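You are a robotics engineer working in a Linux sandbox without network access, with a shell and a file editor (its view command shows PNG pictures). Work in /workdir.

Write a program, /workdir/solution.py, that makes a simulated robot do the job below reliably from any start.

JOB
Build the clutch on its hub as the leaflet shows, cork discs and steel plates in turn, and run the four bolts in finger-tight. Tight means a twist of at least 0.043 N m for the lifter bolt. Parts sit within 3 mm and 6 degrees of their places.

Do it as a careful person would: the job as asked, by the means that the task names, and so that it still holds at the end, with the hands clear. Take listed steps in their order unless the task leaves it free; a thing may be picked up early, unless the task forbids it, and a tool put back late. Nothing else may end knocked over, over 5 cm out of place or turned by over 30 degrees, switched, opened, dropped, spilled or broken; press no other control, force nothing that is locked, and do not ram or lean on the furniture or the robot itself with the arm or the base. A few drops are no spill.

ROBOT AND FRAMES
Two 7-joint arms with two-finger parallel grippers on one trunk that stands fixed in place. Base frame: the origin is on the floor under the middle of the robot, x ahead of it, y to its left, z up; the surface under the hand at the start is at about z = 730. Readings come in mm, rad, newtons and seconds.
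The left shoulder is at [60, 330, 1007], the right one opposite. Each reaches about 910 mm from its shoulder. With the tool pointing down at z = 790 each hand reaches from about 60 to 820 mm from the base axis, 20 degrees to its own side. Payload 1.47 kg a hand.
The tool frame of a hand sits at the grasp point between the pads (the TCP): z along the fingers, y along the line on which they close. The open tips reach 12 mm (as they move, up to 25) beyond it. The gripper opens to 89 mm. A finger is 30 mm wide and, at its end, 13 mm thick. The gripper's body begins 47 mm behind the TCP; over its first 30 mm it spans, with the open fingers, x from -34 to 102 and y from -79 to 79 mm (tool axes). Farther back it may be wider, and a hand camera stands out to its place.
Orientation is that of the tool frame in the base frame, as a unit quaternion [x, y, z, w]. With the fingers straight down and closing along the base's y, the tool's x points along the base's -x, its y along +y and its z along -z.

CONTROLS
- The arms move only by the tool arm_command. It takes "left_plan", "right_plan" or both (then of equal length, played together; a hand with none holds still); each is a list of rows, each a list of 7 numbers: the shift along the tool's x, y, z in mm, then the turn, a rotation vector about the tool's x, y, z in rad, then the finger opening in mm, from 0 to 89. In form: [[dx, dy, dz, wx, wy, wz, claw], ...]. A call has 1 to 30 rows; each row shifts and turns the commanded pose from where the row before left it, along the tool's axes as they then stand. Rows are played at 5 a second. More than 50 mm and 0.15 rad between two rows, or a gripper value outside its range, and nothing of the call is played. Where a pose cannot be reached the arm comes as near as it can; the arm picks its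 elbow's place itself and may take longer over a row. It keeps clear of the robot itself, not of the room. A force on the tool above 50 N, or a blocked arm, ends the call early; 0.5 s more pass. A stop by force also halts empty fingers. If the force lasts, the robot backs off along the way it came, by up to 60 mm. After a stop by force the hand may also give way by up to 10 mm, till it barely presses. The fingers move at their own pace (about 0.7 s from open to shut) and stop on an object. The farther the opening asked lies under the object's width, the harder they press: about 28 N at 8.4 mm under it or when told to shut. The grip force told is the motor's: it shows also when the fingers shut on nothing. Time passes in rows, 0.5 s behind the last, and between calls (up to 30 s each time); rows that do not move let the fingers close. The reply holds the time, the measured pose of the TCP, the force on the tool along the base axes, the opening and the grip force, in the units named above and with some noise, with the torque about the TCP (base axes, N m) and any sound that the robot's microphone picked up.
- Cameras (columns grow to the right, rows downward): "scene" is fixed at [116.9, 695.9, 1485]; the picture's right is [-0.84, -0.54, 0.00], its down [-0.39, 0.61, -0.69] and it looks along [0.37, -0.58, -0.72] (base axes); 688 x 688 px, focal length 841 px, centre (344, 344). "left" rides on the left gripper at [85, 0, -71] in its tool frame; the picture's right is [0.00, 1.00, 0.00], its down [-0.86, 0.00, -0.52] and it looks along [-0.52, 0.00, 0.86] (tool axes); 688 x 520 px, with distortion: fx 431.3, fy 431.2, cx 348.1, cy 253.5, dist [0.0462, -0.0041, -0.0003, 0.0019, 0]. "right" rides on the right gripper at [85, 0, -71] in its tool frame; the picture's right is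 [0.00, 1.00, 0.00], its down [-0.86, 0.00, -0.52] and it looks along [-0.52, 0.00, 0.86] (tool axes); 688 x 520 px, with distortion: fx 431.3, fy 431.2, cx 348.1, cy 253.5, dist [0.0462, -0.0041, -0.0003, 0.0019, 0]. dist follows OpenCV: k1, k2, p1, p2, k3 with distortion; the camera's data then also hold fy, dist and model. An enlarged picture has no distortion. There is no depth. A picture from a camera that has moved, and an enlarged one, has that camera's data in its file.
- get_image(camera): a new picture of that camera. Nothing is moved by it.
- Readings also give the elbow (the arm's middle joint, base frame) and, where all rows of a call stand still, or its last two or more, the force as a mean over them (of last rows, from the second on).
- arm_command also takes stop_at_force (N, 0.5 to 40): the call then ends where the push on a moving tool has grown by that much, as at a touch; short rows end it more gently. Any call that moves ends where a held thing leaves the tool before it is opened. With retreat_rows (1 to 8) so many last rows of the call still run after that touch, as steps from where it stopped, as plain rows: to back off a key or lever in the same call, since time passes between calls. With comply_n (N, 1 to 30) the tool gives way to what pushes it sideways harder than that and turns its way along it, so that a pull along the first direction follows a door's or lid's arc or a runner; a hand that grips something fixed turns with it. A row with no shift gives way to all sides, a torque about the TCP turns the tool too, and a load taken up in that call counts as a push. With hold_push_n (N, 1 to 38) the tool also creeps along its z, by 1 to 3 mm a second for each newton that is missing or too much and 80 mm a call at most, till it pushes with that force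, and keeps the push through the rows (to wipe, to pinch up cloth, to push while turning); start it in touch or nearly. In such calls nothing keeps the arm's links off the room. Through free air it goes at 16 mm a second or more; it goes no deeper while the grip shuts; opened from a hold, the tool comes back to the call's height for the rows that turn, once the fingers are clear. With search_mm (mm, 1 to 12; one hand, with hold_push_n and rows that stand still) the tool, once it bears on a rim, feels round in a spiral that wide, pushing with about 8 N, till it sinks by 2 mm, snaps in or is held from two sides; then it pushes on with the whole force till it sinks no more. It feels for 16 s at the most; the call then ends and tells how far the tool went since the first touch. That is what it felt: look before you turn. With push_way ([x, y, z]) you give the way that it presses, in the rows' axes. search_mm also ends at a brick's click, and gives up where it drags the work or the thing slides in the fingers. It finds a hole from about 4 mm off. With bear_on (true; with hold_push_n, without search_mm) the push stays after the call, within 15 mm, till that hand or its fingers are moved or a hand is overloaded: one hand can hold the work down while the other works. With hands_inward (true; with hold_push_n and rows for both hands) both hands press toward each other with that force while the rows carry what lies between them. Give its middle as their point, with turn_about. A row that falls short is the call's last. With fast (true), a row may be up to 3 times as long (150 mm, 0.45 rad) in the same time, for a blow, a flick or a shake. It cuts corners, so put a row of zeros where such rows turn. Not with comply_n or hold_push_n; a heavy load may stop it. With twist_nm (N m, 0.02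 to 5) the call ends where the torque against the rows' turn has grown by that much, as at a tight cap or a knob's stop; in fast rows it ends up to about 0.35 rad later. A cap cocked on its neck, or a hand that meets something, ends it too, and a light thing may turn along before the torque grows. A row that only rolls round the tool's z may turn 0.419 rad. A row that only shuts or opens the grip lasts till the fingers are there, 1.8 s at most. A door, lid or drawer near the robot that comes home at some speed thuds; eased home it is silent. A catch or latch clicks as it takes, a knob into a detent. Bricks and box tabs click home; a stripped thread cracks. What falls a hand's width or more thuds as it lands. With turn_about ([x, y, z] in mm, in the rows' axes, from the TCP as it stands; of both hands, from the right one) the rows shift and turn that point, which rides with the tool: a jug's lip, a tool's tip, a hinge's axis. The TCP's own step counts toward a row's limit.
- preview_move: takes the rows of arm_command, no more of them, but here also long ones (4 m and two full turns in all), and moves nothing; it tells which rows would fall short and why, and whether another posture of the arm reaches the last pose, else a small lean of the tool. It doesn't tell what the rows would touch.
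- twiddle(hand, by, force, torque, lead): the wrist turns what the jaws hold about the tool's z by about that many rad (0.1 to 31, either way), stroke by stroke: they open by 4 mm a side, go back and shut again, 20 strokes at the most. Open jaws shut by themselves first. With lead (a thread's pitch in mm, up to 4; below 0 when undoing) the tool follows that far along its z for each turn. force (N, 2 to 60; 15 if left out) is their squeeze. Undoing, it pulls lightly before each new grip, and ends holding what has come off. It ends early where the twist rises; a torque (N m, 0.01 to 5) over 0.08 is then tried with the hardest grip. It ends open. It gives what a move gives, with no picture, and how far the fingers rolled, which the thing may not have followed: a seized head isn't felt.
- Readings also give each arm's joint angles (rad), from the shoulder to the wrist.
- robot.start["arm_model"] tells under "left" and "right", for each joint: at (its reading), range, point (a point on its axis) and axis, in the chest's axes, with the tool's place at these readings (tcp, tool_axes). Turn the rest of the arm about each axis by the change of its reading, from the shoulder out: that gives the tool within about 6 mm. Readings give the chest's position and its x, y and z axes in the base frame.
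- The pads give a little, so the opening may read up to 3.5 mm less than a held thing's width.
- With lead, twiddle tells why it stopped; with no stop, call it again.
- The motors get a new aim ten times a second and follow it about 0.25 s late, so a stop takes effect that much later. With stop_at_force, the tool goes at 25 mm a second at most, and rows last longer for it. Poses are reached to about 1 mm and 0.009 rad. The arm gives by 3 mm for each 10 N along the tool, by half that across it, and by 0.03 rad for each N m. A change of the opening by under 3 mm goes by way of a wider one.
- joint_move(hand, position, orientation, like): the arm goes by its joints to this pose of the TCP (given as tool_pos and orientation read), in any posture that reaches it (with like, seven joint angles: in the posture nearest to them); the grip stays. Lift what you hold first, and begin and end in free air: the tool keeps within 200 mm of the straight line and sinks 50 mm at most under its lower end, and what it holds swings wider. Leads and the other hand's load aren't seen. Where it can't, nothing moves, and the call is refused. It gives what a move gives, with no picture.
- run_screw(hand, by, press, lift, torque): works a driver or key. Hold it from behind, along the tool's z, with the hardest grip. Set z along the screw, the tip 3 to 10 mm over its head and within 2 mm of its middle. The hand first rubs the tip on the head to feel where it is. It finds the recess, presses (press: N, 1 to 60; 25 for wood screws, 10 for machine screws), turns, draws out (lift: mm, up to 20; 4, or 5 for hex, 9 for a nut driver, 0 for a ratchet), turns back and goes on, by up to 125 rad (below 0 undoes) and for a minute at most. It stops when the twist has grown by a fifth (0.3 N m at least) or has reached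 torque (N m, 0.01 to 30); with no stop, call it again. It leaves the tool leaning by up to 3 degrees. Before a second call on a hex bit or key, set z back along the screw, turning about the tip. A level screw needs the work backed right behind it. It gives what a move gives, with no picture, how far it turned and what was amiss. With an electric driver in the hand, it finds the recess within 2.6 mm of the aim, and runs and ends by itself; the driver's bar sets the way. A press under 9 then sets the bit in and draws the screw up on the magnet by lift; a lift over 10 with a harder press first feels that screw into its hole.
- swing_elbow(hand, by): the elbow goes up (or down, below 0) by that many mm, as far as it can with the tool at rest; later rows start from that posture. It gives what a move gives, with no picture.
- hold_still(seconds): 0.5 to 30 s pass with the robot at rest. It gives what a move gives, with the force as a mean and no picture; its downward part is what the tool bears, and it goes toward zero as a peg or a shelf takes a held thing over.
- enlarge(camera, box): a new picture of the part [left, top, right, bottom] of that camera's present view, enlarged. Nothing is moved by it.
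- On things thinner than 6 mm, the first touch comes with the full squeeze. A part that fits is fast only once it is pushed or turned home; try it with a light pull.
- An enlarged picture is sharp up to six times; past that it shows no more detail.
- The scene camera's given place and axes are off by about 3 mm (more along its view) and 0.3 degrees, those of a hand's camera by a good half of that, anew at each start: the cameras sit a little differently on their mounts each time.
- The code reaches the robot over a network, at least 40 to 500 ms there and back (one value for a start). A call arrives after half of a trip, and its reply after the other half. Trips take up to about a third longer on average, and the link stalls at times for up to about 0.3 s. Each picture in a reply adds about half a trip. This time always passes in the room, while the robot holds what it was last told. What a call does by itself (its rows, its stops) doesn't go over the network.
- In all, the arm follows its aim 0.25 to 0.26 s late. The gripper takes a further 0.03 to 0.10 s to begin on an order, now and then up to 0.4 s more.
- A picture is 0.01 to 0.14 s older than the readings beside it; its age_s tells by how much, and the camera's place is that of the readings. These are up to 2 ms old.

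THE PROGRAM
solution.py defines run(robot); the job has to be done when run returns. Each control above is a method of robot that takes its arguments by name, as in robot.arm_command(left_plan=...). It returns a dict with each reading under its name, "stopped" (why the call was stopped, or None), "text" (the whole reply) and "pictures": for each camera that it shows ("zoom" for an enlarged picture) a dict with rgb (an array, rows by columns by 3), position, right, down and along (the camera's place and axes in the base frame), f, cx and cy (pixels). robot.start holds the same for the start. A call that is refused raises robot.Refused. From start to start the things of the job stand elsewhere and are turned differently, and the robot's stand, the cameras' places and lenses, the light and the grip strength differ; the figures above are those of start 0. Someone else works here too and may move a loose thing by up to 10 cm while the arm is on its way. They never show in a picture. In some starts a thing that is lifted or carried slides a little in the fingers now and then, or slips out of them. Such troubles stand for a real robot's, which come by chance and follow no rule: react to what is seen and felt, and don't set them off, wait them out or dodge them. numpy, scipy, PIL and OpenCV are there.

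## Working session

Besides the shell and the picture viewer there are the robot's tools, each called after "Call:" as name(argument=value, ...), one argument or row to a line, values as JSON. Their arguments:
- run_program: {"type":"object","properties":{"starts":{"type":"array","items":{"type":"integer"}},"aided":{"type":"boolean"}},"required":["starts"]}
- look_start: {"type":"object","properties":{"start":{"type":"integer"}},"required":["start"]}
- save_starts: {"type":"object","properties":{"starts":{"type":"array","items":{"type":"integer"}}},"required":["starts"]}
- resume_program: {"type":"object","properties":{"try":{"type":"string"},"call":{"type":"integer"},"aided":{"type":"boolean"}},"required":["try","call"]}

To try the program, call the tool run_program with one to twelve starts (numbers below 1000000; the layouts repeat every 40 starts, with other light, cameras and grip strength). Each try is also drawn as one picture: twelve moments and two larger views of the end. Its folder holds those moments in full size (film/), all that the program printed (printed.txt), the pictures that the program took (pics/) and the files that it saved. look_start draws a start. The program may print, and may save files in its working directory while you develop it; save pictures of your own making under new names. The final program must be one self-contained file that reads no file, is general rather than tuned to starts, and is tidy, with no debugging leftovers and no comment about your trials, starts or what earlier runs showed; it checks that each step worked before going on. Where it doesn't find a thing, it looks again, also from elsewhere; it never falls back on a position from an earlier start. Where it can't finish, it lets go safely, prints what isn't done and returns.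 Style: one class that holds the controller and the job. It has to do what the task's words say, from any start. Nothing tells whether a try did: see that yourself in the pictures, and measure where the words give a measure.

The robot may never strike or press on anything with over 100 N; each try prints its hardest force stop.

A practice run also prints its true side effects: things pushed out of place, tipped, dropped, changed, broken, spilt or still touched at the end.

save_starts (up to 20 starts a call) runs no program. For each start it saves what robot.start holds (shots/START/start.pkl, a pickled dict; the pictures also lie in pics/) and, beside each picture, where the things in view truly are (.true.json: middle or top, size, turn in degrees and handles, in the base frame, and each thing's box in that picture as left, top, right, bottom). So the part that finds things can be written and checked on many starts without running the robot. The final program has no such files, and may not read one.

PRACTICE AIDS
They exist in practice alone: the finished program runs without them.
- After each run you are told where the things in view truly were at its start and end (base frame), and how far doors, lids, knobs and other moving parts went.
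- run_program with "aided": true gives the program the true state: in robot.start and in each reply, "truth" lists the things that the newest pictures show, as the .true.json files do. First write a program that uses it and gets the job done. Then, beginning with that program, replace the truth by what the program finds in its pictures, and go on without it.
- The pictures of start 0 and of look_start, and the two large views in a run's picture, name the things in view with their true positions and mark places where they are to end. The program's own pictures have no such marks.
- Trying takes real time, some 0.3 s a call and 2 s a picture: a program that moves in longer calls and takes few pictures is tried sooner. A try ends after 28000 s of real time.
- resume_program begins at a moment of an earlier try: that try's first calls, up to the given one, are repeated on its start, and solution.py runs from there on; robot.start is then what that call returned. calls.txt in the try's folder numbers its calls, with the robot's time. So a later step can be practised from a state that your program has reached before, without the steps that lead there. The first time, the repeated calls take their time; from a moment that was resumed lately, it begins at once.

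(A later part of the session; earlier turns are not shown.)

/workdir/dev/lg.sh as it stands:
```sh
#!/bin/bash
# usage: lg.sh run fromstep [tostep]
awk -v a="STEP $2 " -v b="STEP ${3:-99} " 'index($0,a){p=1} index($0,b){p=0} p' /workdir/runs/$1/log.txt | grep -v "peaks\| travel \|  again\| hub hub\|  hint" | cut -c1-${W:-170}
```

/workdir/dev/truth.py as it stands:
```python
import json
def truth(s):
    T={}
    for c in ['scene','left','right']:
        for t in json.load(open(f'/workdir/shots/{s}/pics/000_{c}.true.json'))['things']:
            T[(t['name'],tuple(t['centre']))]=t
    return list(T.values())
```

View /workdir/start0/pics/000_scene.png

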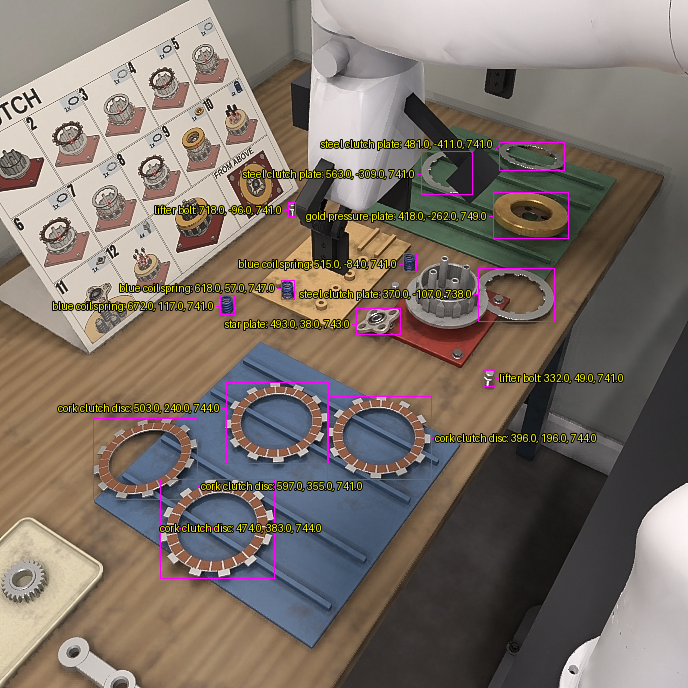

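```bash
cd /workdir; for s in 61 53 48 60; do echo == $s; grep "STEP" runs/060_start$s/log.txt | cut -c1-75 | tr '\n' ';' ; echo; done; W=200 dev/lg.sh 060_start48 11 | head -60
```

```text
== 61
[94/73] STEP 0 cork 92.9 cpu 34 wall 267 {'joint_move': 21.9, 'arm_command';[115/81] STEP 1 steel 123.8 cpu 37 wall 305 {'joint_move': 25.9, 'arm_comma;[145/91] STEP 2 cork 166.0 cpu 43 wall 356 {'joint_move': 30.8, 'arm_comman;[168/99] STEP 3 steel 196.8 cpu 46 wall 394 {'joint_move': 35.4, 'arm_comma;[189/106] STEP 4 cork 227.5 cpu 50 wall 432 {'joint_move': 40.1, 'arm_comma;[212/114] STEP 5 steel 261.6 cpu 54 wall 472 {'joint_move': 46.0, 'arm_comm;[235/123] STEP 6 cork 292.8 cpu 58 wall 508 {'joint_move': 49.9, 'arm_comma;[257/131] STEP 7 gold 326.1 cpu 62 wall 544 {'joint_move': 53.7, 'arm_comma;[282/140] STEP 8 spring 362.0 cpu 67 wall 585 {'joint_move': 58.6, 'arm_com;[343/167] STEP 9 spring 463.3 cpu 97 wall 732 {'joint_move': 77.1, 'arm_com;[375/181] STEP 10 spring 511.4 cpu 108 wall 819 {'joint_move': 85.0, 'arm_c;[433/209] STEP 11 spring 591.4 cpu 123 wall 942 {'joint_move': 107.4, 'arm_;[490/234] STEP 12 star 682.2 cpu 147 wall 1105 {'joint_move': 130.6, 'arm_c;[543/250] STEP 13 bolt 762.2 cpu 157 wall 1208 {'joint_move': 150.4, 'arm_c;[613/279] STEP 14 bolt 951.9 cpu 167 wall 1466 {'joint_move': 154.2, 'arm_c;[666/301] STEP 15 bolt 1084.0 cpu 176 wall 1641 {'joint_move': 158.8, 'arm_;[736/331] STEP 16 bolt 1283.1 cpu 187 wall 1889 {'joint_move': 163.1, 'arm_;
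== 53
[107/86] STEP 0 cork 131.4 cpu 67 wall 389 {'joint_move': 24.7, 'arm_comman;[129/95] STEP 1 steel 164.4 cpu 71 wall 429 {'joint_move': 29.2, 'arm_comma;[158/108] STEP 2 cork 198.7 cpu 76 wall 485 {'joint_move': 34.4, 'arm_comma;[182/118] STEP 3 steel 233.6 cpu 81 wall 525 {'joint_move': 39.3, 'arm_comm;[217/132] STEP 4 cork 284.1 cpu 87 wall 577 {'joint_move': 46.6, 'arm_comma;[241/142] STEP 5 steel 317.0 cpu 92 wall 618 {'joint_move': 50.5, 'arm_comm;[266/152] STEP 6 cork 351.9 cpu 97 wall 660 {'joint_move': 55.2, 'arm_comma;[288/159] STEP 7 gold 388.5 cpu 101 wall 695 {'joint_move': 61.1, 'arm_comm;[312/167] STEP 8 spring 426.8 cpu 106 wall 748 {'joint_move': 68.3, 'arm_co;
== 48
[117/96] STEP 0 cork 185.3 cpu 94 wall 486 {'joint_move': 28.1, 'arm_comman;[141/107] STEP 1 steel 229.0 cpu 98 wall 530 {'joint_move': 32.8, 'arm_comm;[162/115] STEP 2 cork 260.1 cpu 102 wall 564 {'joint_move': 35.4, 'arm_comm;[185/124] STEP 3 steel 299.1 cpu 107 wall 605 {'joint_move': 40.5, 'arm_com;[209/133] STEP 4 cork 339.5 cpu 111 wall 645 {'joint_move': 46.3, 'arm_comm;[230/141] STEP 5 steel 376.1 cpu 116 wall 681 {'joint_move': 50.4, 'arm_com;[259/151] STEP 6 cork 430.1 cpu 124 wall 752 {'joint_move': 69.0, 'arm_comm;[282/159] STEP 7 gold 469.8 cpu 128 wall 806 {'joint_move': 73.9, 'arm_comm;[305/167] STEP 8 spring 511.4 cpu 132 wall 864 {'joint_move': 80.5, 'arm_co;
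== 60
[98/76] STEP 0 cork 121.3 cpu 40 wall 290 {'joint_move': 26.9, 'arm_command;[121/84] STEP 1 steel 161.4 cpu 43 wall 332 {'joint_move': 32.4, 'arm_comma;[181/107] STEP 2 cork 257.4 cpu 53 wall 441 {'joint_move': 46.1, 'arm_comma;[203/116] STEP 3 steel 290.2 cpu 57 wall 476 {'joint_move': 49.0, 'arm_comm;[260/138] STEP 4 cork 378.7 cpu 70 wall 574 {'joint_move': 60.0, 'arm_comma;[287/147] STEP 5 steel 424.2 cpu 75 wall 618 {'joint_move': 66.5, 'arm_comm;[310/156] STEP 6 cork 462.0 cpu 80 wall 661 {'joint_move': 71.1, 'arm_comma;[343/167] STEP 7 gold 521.8 cpu 87 wall 732 {'joint_move': 83.6, 'arm_comma;[370/177] STEP 8 spring 563.4 cpu 92 wall 790 {'joint_move': 89.6, 'arm_com;[424/199] STEP 9 spring 648.0 cpu 103 wall 927 {'joint_move': 111.9, 'arm_c;[501/232] STEP 10 spring 761.0 cpu 120 wall 1099 {'joint_move': 134.9, 'arm;[582/265] STEP 11 spring 890.4 cpu 138 wall 1276 {'joint_move': 163.9, 'arm;[684/294] STEP 12 star 1092.5 cpu 164 wall 1493 {'joint_move': 235.5, 'arm_;[717/307] STEP 13 bolt 1158.2 cpu 171 wall 1617 {'joint_move': 244.6, 'arm_;[789/333] STEP 14 bolt 1345.0 cpu 184 wall 1895 {'joint_move': 253.2, 'arm_;[948/406] STEP 15 bolt 1693.1 cpu 258 wall 2447 {'joint_move': 298.3, 'arm_;[1044/445] STEP 16 bolt 1936.9 cpu 270 wall 2735 {'joint_move': 303.5, 'arm;
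```

```bash
cd /workdir; W=200 dev/lg.sh 060_start46 1 | head -70; grep LOOSE runs/060_start46/log.txt | grep -v "spring\|bolt"
```

```text
[143/101] STEP 1 steel 162.9 cpu 63 wall 411 {'joint_move': 32.2, 'arm_command': 17.1, 'enlarge': 135.1}
[145/101] inspect right [ 734.81 -218.27  741.69] 250.0 (90, 75, 62)
[149/105] grip right steel cost 3.1 room 7.0 at [ 716.   -177.45  743.21] below 6.0 width 11.0 clash -1.6 z [ 0.3   0.16 -0.94]
[154/107]   close in [ 0.36 -0.58  0.28] depth 5.7 of 6.0 aside 0.7 push 0.0
[155/107]   shut 11.2 14.5 [0.4, -0.3, 1.1]
[157/108]   load sc 0.75 slid [ 1.59  0.45  1.05  0.48 -0.14 -2.27] opening 11.2 15.2
[157/108] turns [(25.6, 56.3), (26.8, 56.3), (26.9, 56.8)]
[157/108] carry right [487.03 -38.73 834.17]
[160/109]   load sc 0.80 slid [-0.58  0.13 -0.12  0.35 -0.2   0.71] opening 11.2 14.7
[160/109]   miss [-0.57 -0.54 -0.52 -0.28  0.65 -0.64] hub [ 0.77 -0.57  0.73] sc 0.76 F [-0.4, -0.5, -0.6]
[166/110] RESULT steel [529.61 -25.18 783.71] tilt 17.9 yaw 90.5 sc 0.65 [-0.71 -0.62 43.66] for [ 0.    0.   28.02] hub 0.65
[166/110] MISFIT [ 0.94 15.64 17.88  0.27]
[170/110] arm_command STOP stopped in row 9 (right hand): touch
[175/111] RESULT steel [529.62 -24.99 768.42] tilt 0.2 yaw 90.0 sc 0.70 [-0.05 -0.06 28.18] for [ 0.    0.   28.02] hub 0.67
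[175/111] STEP 2 cork 211.5 cpu 69 wall 461 {'joint_move': 41.5, 'arm_command': 35.2, 'enlarge': 149.4}
[177/111] inspect left [553.53 252.09 744.62] 250.0 (90, 75, 62)
[180/114] grip left cork cost 0.0 room 34.6 at [601.24 249.73 744.58] below 4.5 width 19.7 clash -4.1 z [ 0.  0. -1.]
[186/116]   close in [1.28 0.34 0.21] depth 4.3 of 4.5 aside 1.3 push 0.9
[187/116]   shut 19.7 22.6 [-0.3, 0.1, 0.7]
[189/117]   load sc 0.76 slid [-0.36 -0.74  0.4  -0.24 -0.01 -0.04] opening 19.7 23.3
[189/117] turns [(23.5, 55.3), (24.1, 55.3), (24.6, 55.3), (25.5, 55.3)]
[189/117] carry left [577.56 -24.77 830.5 ]
[192/118]   load sc 0.72 slid [-0.04  0.02 -0.06  0.11  0.05  0.24] opening 19.7 22.9
[192/118]   miss [-1.24 -0.75  0.07  0.1  -0.17 -0.38] hub [ 0.38 -0.07  0.38] sc 0.62 F [0.7, -0.4, 0.1]
[194/119]   load sc 0.74 slid [ 0.03  0.01 -0.03  0.06 -0.02  0.05] opening 19.7 22.9
[194/119]   miss [-1.25 -0.76  0.09  0.14 -0.26 -0.44] hub [-0.4 -0.8  0.8] sc 0.62 F [0.0, 0.5, -0.4]
[196/120]   load sc 0.69 slid [-0.01 -0.01  0.   -0.02 -0.   -0.06] opening 19.7 22.6
[196/120]   miss [ 0.17 -0.37 -0.02  0.1  -0.14 -0.3 ] hub [0.55 0.64 0.29] sc 0.62 F [0.9, 0.3, -0.2]
[201/121] RESULT cork [530.95 -24.6  770.7 ] tilt 0.3 yaw 0.2 sc 0.72 [ 0.75 -0.21 31.05] for [ 0.    0.   30.24] hub 0.75
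[201/121] STEP 3 steel 244.3 cpu 73 wall 501 {'joint_move': 46.2, 'arm_command': 48.3, 'enlarge': 162.8}
[203/121] inspect right [ 677.93 -242.29  745.27] 250.0 (90, 75, 62)
[207/125] grip right steel cost 3.3 room 23.9 at [ 722.76 -242.56  742.96] below 6.0 width 11.0 clash -1.2 z [ 0.    0.49 -0.87]
[213/127]   close in [-0.45  1.55 -0.89] depth 6.9 of 6.0 aside 0.5 push -0.2
[214/127]   shut 13.1 19.0 [-0.7, 0.0, 1.9]
[218/127] inspect right [ 679.41 -243.21  744.2 ] 250.0 (90, 75, 62)
[223/132] grip right steel cost 0.0 room 32.2 at [ 724.11 -248.42  743.91] below 4.0 width 13.8 clash -3.5 z [-0.01  0.   -1.  ]
[228/134]   close in [0.18 0.46 0.35] depth 3.7 of 4.0 aside 0.1 push 0.9
[229/134]   shut 15.6 18.6 [0.4, 0.3, 0.1]
[231/135]   load sc 0.51 slid [ 3.59  0.89  0.09 -0.04 -0.45  3.98] opening 15.6 18.1
[231/135] turns []
[234/135] arm_command STOP stopped in row 7 (right hand): touch
[234/135] PARKED steel [ 710.03 -137.06  741.99] tilt 0.2 yaw 10.8 sc 0.00
[238/135] inspect right [ 710.03 -137.06  742.99] 250.0 (90, 75, 62)
[243/140] grip right steel cost 3.0 room 27.5 at [ 665.98 -144.45  740.6 ] below 4.0 width 13.8 clash -4.8 z [-0.02  0.11 -0.99]
[249/142]   close in [-0.15 -0.16  0.2 ] depth 3.8 of 4.0 aside 0.2 push 0.3
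[250/142]   shut 15.6 18.6 [-0.3, -0.5, 0.2]
[252/143]   load sc 0.50 slid [3.04 1.01 0.13 0.2  0.36 3.84] opening 15.6 18.8
[252/143] turns []
[252/143] carry right [ 666.99 -141.45  773.85]
[254/143] arm_command STOP stopped in row 8 (right hand): touch
[254/143] PARKED steel [ 710.48 -135.65  741.73] tilt 0.3 yaw 7.2 sc 0.00
[258/143] inspect right [ 710.48 -135.66  742.73] 250.0 (90, 75, 62)
[263/148] grip left steel cost 5.0 room 21.6 at [ 667.91 -152.93  739.58] below 6.0 width 11.0 clash -3.8 z [ 0.18 -0.36 -0.92]
[269/150]   close in [-0.02  0.44 -1.38] depth 7.4 of 6.0 aside 0.1 push -1.5
[272/151]   close in [ 0.9   0.31 -0.34] depth 6.4 of 6.0 aside 0.9 push 1.0
[273/151]   shut 14.0 22.4 [-0.9, -0.6, 0.3]
[277/151] inspect right [ 709.34 -135.42  740.58] 250.0 (90, 75, 62)
[283/157] grip left steel cost 5.0 room 21.6 at [714.31 -91.95 745.45] below 6.0 width 11.0 clash -8.0 z [ 0.48  0.03 -0.88]
[289/159]   close in [ 1.34 -0.16  0.25] depth 5.7 of 6.0 aside 0.0 push 0.7
[290/159]   shut 14.2 19.6 [0.2, -1.3, 0.4]
[294/159] inspect right [ 709.25 -136.1   741.32] 250.0 (90, 75, 62)
[299/164] grip left steel cost 5.4 room 18.3 at [736.49 -98.15 743.69] below 6.0 width 11.0 clash -6.9 z [ 0.38 -0.2  -0.9 ]
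[305/166]   close in [-0.31 -0.29  0.51] depth 5.5 of 6.0 aside 0.4 push 0.4
[306/166]   shut 14.1 20.8 [-0.6, -0.6, 0.1]
[310/166] inspect right [ 710.05 -134.44  740.39] 250.0 (90, 75, 62)
[316/172] grip left steel cost 5.5 room 18.2 at [ 664.26 -127.34  742.43] below 6.0 width 11.0 clash -6.3 z [-0.1  -0.61 -0.78]
[322/174]   close in [ 0.22 -0.41 -1.46] depth 7.4 of 6.0 aside 0.3 push 0.1
[323/174]   shut 14.0 20.9 [-0.7, -1.0, 0.4]
[327/174] inspect right [ 710.66 -133.43  741.93] 250.0 (90, 75, 62)
[332/179] grip left steel cost 5.5 room 14.3 at [693.07 -91.69 746.04] below 6.0 width 11.0 clash -8.7 z [ 0.64  0.35 -0.68]
[102/81] LOOSE [553.53 252.09 744.62] cork [553.53 252.1  743.12] tilt 0.1 yaw -2.0 sc 0.77
[102/81] LOOSE [639.64 127.82 743.59] cork [639.65 127.99 742.1 ] tilt 6.5 yaw -13.7 sc 0.77
[102/81] LOOSE [447.95 148.65 738.81] cork [448.15 148.76 737.33] tilt 8.8 yaw 6.0 sc 0.75
[102/81] LOOSE [643.79 382.64 739.18] cork [643.8  382.42 737.7 ] tilt 8.4 yaw 5.5 sc 0.75
[102/81] LOOSE [ 722.88 -443.97  744.27] gold [ 722.86 -442.84  738.17] tilt 10.5 yaw -37.5 sc 0.65
[102/81] LOOSE [ 570.13 -274.61  746.72] star [ 570.25 -274.39  742.87] tilt 3.7 yaw -25.8 sc 0.76
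[102/81] LOOSE [ 603.09 -231.84  743.59] steel [ 603.09 -231.84  742.59] tilt 0.1 yaw -1.4 sc 0.66
[102/81] LOOSE [ 734.81 -218.27  741.69] steel [ 734.64 -218.32  740.71] tilt 9.7 yaw 8.5 sc 0.72
[102/81] LOOSE [ 678.98 -240.9   744.61] steel [ 678.96 -240.9   743.61] tilt 1.1 yaw 14.2 sc 0.68
```

```bash
cd /workdir/dev; python3 - <<'EOF'
from fake import *
import truth
for s in range(40):
    T=truth.truth(s)
    st=[t for t in T if 'steel' in t['name']]
    P=np.array([t['centre'] for t in st])
    d=cdist(P[:,:2],P[:,:2])+np.eye(len(P))*999 if len(P) else np.array([999])
    if d.min()<104: print(s,len(st),P.tolist(),d.min().round())
print(truth.truth(6)[0])
EOF
cd ..; W=200 dev/lg.sh 060_start48 8 | head -60
```

```text
1 3 [[439.0, -312.0, 739.0], [727.0, -372.0, 740.0], [439.0, -233.0, 739.0]] 79.0
6 3 [[602.0, -234.0, 744.0], [679.0, -243.0, 745.0], [735.0, -219.0, 742.0]] 61.0
9 3 [[393.0, -123.0, 740.0], [456.0, -203.0, 744.0], [585.0, -410.0, 741.0]] 102.0
10 3 [[303.0, -203.0, 743.0], [343.0, -241.0, 740.0], [331.0, -184.0, 742.0]] 34.0
13 3 [[609.0, -304.0, 742.0], [586.0, -536.0, 738.0], [590.0, -202.0, 745.0]] 104.0
14 3 [[373.0, -418.0, 741.0], [352.0, -327.0, 741.0], [429.0, -241.0, 741.0]] 93.0
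15 3 [[482.0, 104.0, 740.0], [613.0, -345.0, 738.0], [616.0, -263.0, 738.0]] 82.0
16 3 [[313.0, -359.0, 745.0], [285.0, -117.0, 741.0], [277.0, -402.0, 739.0]] 56.0
18 3 [[335.0, -365.0, 740.0], [477.0, -462.0, 744.0], [502.0, -401.0, 745.0]] 66.0
20 3 [[261.0, -503.0, 738.0], [320.0, -395.0, 744.0], [262.0, -450.0, 744.0]] 53.0
21 3 [[694.0, -297.0, 739.0], [531.0, -347.0, 744.0], [662.0, -274.0, 745.0]] 39.0
22 3 [[406.0, -289.0, 744.0], [411.0, -270.0, 747.0], [417.0, -294.0, 745.0]] 12.0
23 3 [[408.0, -401.0, 740.0], [416.0, -379.0, 745.0], [439.0, -256.0, 743.0]] 23.0
24 3 [[415.0, -177.0, 741.0], [419.0, -187.0, 741.0], [352.0, -382.0, 743.0]] 11.0
25 3 [[437.0, -502.0, 738.0], [452.0, -510.0, 742.0], [515.0, -437.0, 744.0]] 17.0
27 3 [[509.0, -308.0, 741.0], [515.0, -318.0, 739.0], [520.0, -318.0, 741.0]] 5.0
29 3 [[288.0, -390.0, 741.0], [338.0, -179.0, 742.0], [275.0, -421.0, 740.0]] 34.0
31 3 [[621.0, -358.0, 738.0], [535.0, -501.0, 744.0], [623.0, -467.0, 740.0]] 94.0
32 3 [[437.0, -480.0, 745.0], [432.0, -416.0, 744.0], [634.0, 30.0, 741.0]] 64.0
33 3 [[481.0, -364.0, 741.0], [262.0, -344.0, 742.0], [405.0, -307.0, 744.0]] 95.0
37 3 [[336.0, -121.0, 741.0], [308.0, -121.0, 740.0], [311.0, -407.0, 742.0]] 28.0
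38 3 [[491.0, -355.0, 741.0], [464.0, -215.0, 744.0], [474.0, -159.0, 745.0]] 57.0
39 3 [[365.0, -462.0, 744.0], [352.0, -463.0, 741.0], [319.0, -235.0, 738.0]] 13.0
{'name': 'cork clutch disc', 'centre': [554.0, 251.0, 744.0], 'size': [114.0, 114.0, 3.0], 'yaw': -32.0, 'tilt': 0, 'foot_top_z': [743.0, 746.0]}
[305/167] STEP 8 spring 511.4 cpu 132 wall 864 {'joint_move': 80.5, 'arm_command': 127.8, 'enlarge': 253.4}
[306/167] inspect right [ 460.03 -129.92  737.96] 250.0 (90, 75, 62)
[312/173] SHOVE right spring [ 449.9  -129.73  736.7 ] tilt 89.7 yaw -89.3 sc 0.70 rel [80.32 -5.07 -1.24] way [-0. -1.  0.] 21.0 z [-0.5   0.   -0.87] cost 1.8
[319/175]   shoved [ -0. -21.   0.]
[323/175] inspect right [ 460.9  -145.63  736.76] 250.0 (90, 75, 62)
[331/182] inspect right [ 461.08 -145.26  736.02] 250.0 (90, 75, 62)
[338/189] SHOVE right spring [ 449.5  -145.42  735.01] tilt 89.6 yaw -90.1 sc 0.70 rel [ 79.92 -20.93  -2.91] way [-0.17 -0.98  0.  ] 21.0 z [-0.49  0.09 -0.87] cost 1.6
[344/191]   shoved [ -3.65 -20.68   0.  ]
[348/191] inspect right [ 457.72 -161.25  735.09] 250.0 (90, 75, 62)
[351/194] GONE spring [ 446.72 -161.18  735.01] tilt 89.6 yaw -90.1 sc 0.70
[355/198] NEW spring [ 470.41 -166.43  737.47] tilt 90.1 yaw 80.7 sc 0.79
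[356/198] inspect right [ 459.55 -164.71  737.45] 250.0 (90, 75, 62)
[362/204] grip right spring cost 5.4 room 2.9 at [ 463.33 -164.88  736.74] below 5.0 width 16.0 clash -2.3 z [-0.46  0.07 -0.88]
[368/206]   close in [-0.12 -0.25 -0.09] depth 5.1 of 5.0 aside 0.3 push 0.1
[369/206]   shut 16.2 27.6 [-0.5, 0.0, 0.1]
[371/207]   load sc 0.90 slid [-0.13  0.39 -0.19  0.11  0.03  0.12] opening 16.2 27.8
[371/207] turns []
[372/207] arm_command STOP stopped in row 14 (right hand): touch
[372/207] PARKED spring [ 449.9  -162.05  737.41] tilt 89.7 yaw -100.4 sc 0.00
[377/207] inspect right [ 460.75 -163.83  737.48] 250.0 (90, 75, 62)
[382/212] grip right spring cost 13.1 room 2.2 at [ 463.07 -165.83  736.31] below 5.0 width 16.0 clash -1.8 z [-0.46  0.07 -0.88]
[388/214]   close in [-0.51 -0.71 -0.59] depth 5.6 of 5.0 aside 0.8 push 0.6
[389/214]   shut 15.9 28.0 [0.4, 0.7, 0.3]
[391/215]   load sc 0.90 slid [ 0.09  0.8  -0.02  0.37  0.17  0.52] opening 15.9 27.8
[391/215] turns []
[392/215] arm_command STOP stopped in row 14 (right hand): touch
[392/215] PARKED spring [ 449.59 -164.17  738.49] tilt 89.6 yaw -101.0 sc 0.00
[397/215] inspect right [ 460.43 -166.06  738.56] 250.0 (90, 75, 62)
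[402/220] grip right spring cost 19.0 room 3.1 at [ 464.28 -163.97  736.84] below 5.0 width 16.0 clash -2.4 z [-0.46  0.08 -0.88]
[408/222]   close in [-0.18 -0.54 -0.16] depth 5.2 of 5.0 aside 0.6 push 0.6
[409/222]   shut 16.1 28.0 [-0.7, 0.6, 0.5]
[411/223]   load sc 0.90 slid [-0.15  0.78 -0.38 -0.11  0.04 -0.3 ] opening 16.1 28.1
[411/223] turns []
[412/223] arm_command STOP stopped in row 14 (right hand): touch
[412/223] PARKED spring [ 449.39 -162.57  737.74] tilt 89.6 yaw -101.3 sc 0.00
[417/223] inspect right [ 460.22 -164.5   737.81] 250.0 (90, 75, 62)
[422/228] grip right spring cost 25.8 room 3.4 at [ 464.06 -164.66  737.24] below 5.0 width 16.0 clash -2.8 z [-0.46  0.08 -0.88]
[428/230]   close in [-0.21  0.16 -0.24] depth 5.2 of 5.0 aside 0.1 push 0.5
[429/230]   shut 15.8 28.7 [0.1, 0.2, 0.4]
[431/231]   load sc 0.90 slid [-0.04  0.02 -0.13  0.05  0.09 -0.03] opening 15.8 27.7
[431/231] turns []
[432/231] arm_command STOP stopped in row 14 (right hand): touch
[432/231] PARKED spring [ 449.03 -162.44  737.64] tilt 89.5 yaw -101.8 sc 0.00
[437/231] inspect right [ 459.85 -164.4   737.74] 250.0 (90, 75, 62)
[442/236] grip right spring cost 33.9 room 2.4 at [ 464.1  -165.26  736.13] below 5.0 width 16.0 clash -1.7 z [-0.46  0.09 -0.88]
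[448/238]   close in [-0.44 -0.24  0.58] depth 4.4 of 5.0 aside 0.3 push 0.7
[449/238]   shut 15.8 27.6 [-0.2, 0.3, -0.3]
[451/239]   load sc 0.89 slid [-0.31  0.4  -0.13  0.14  0.16  0.14] opening 15.8 27.7
[451/239] turns []
[452/239] arm_command STOP stopped in row 14 (right hand): touch
[452/239] PARKED spring [ 449.87 -162.72  737.96] tilt 89.5 yaw -102.2 sc 0.00
[457/239] inspect right [ 460.68 -164.74  738.06] 250.0 (90, 75, 62)
[462/244] grip right spring cost 40.5 room 2.8 at [ 464.16 -165.17  736.56] below 5.0 width 16.0 clash -2.1 z [-0.46  0.09 -0.88]
[468/246]   close in [-0.4   1.07  0.36] depth 4.6 of 5.0 aside 1.0 push 0.7
[469/246]   shut 16.2 27.9 [-0.3, -0.4, 0.3]
[471/247]   load sc 0.90 slid [-0.42 -0.89  0.02  0.1   0.16  0.13] opening 16.2 28.1
[471/247] turns []
[472/247] arm_command STOP stopped in row 14 (right hand): touch
[472/247] PARKED spring [ 449.2  -161.8   737.89] tilt 89.4 yaw -102.2 sc 0.00
[477/247] inspect right [ 460.02 -163.8   738.  ] 250.0 (90, 75, 62)
```

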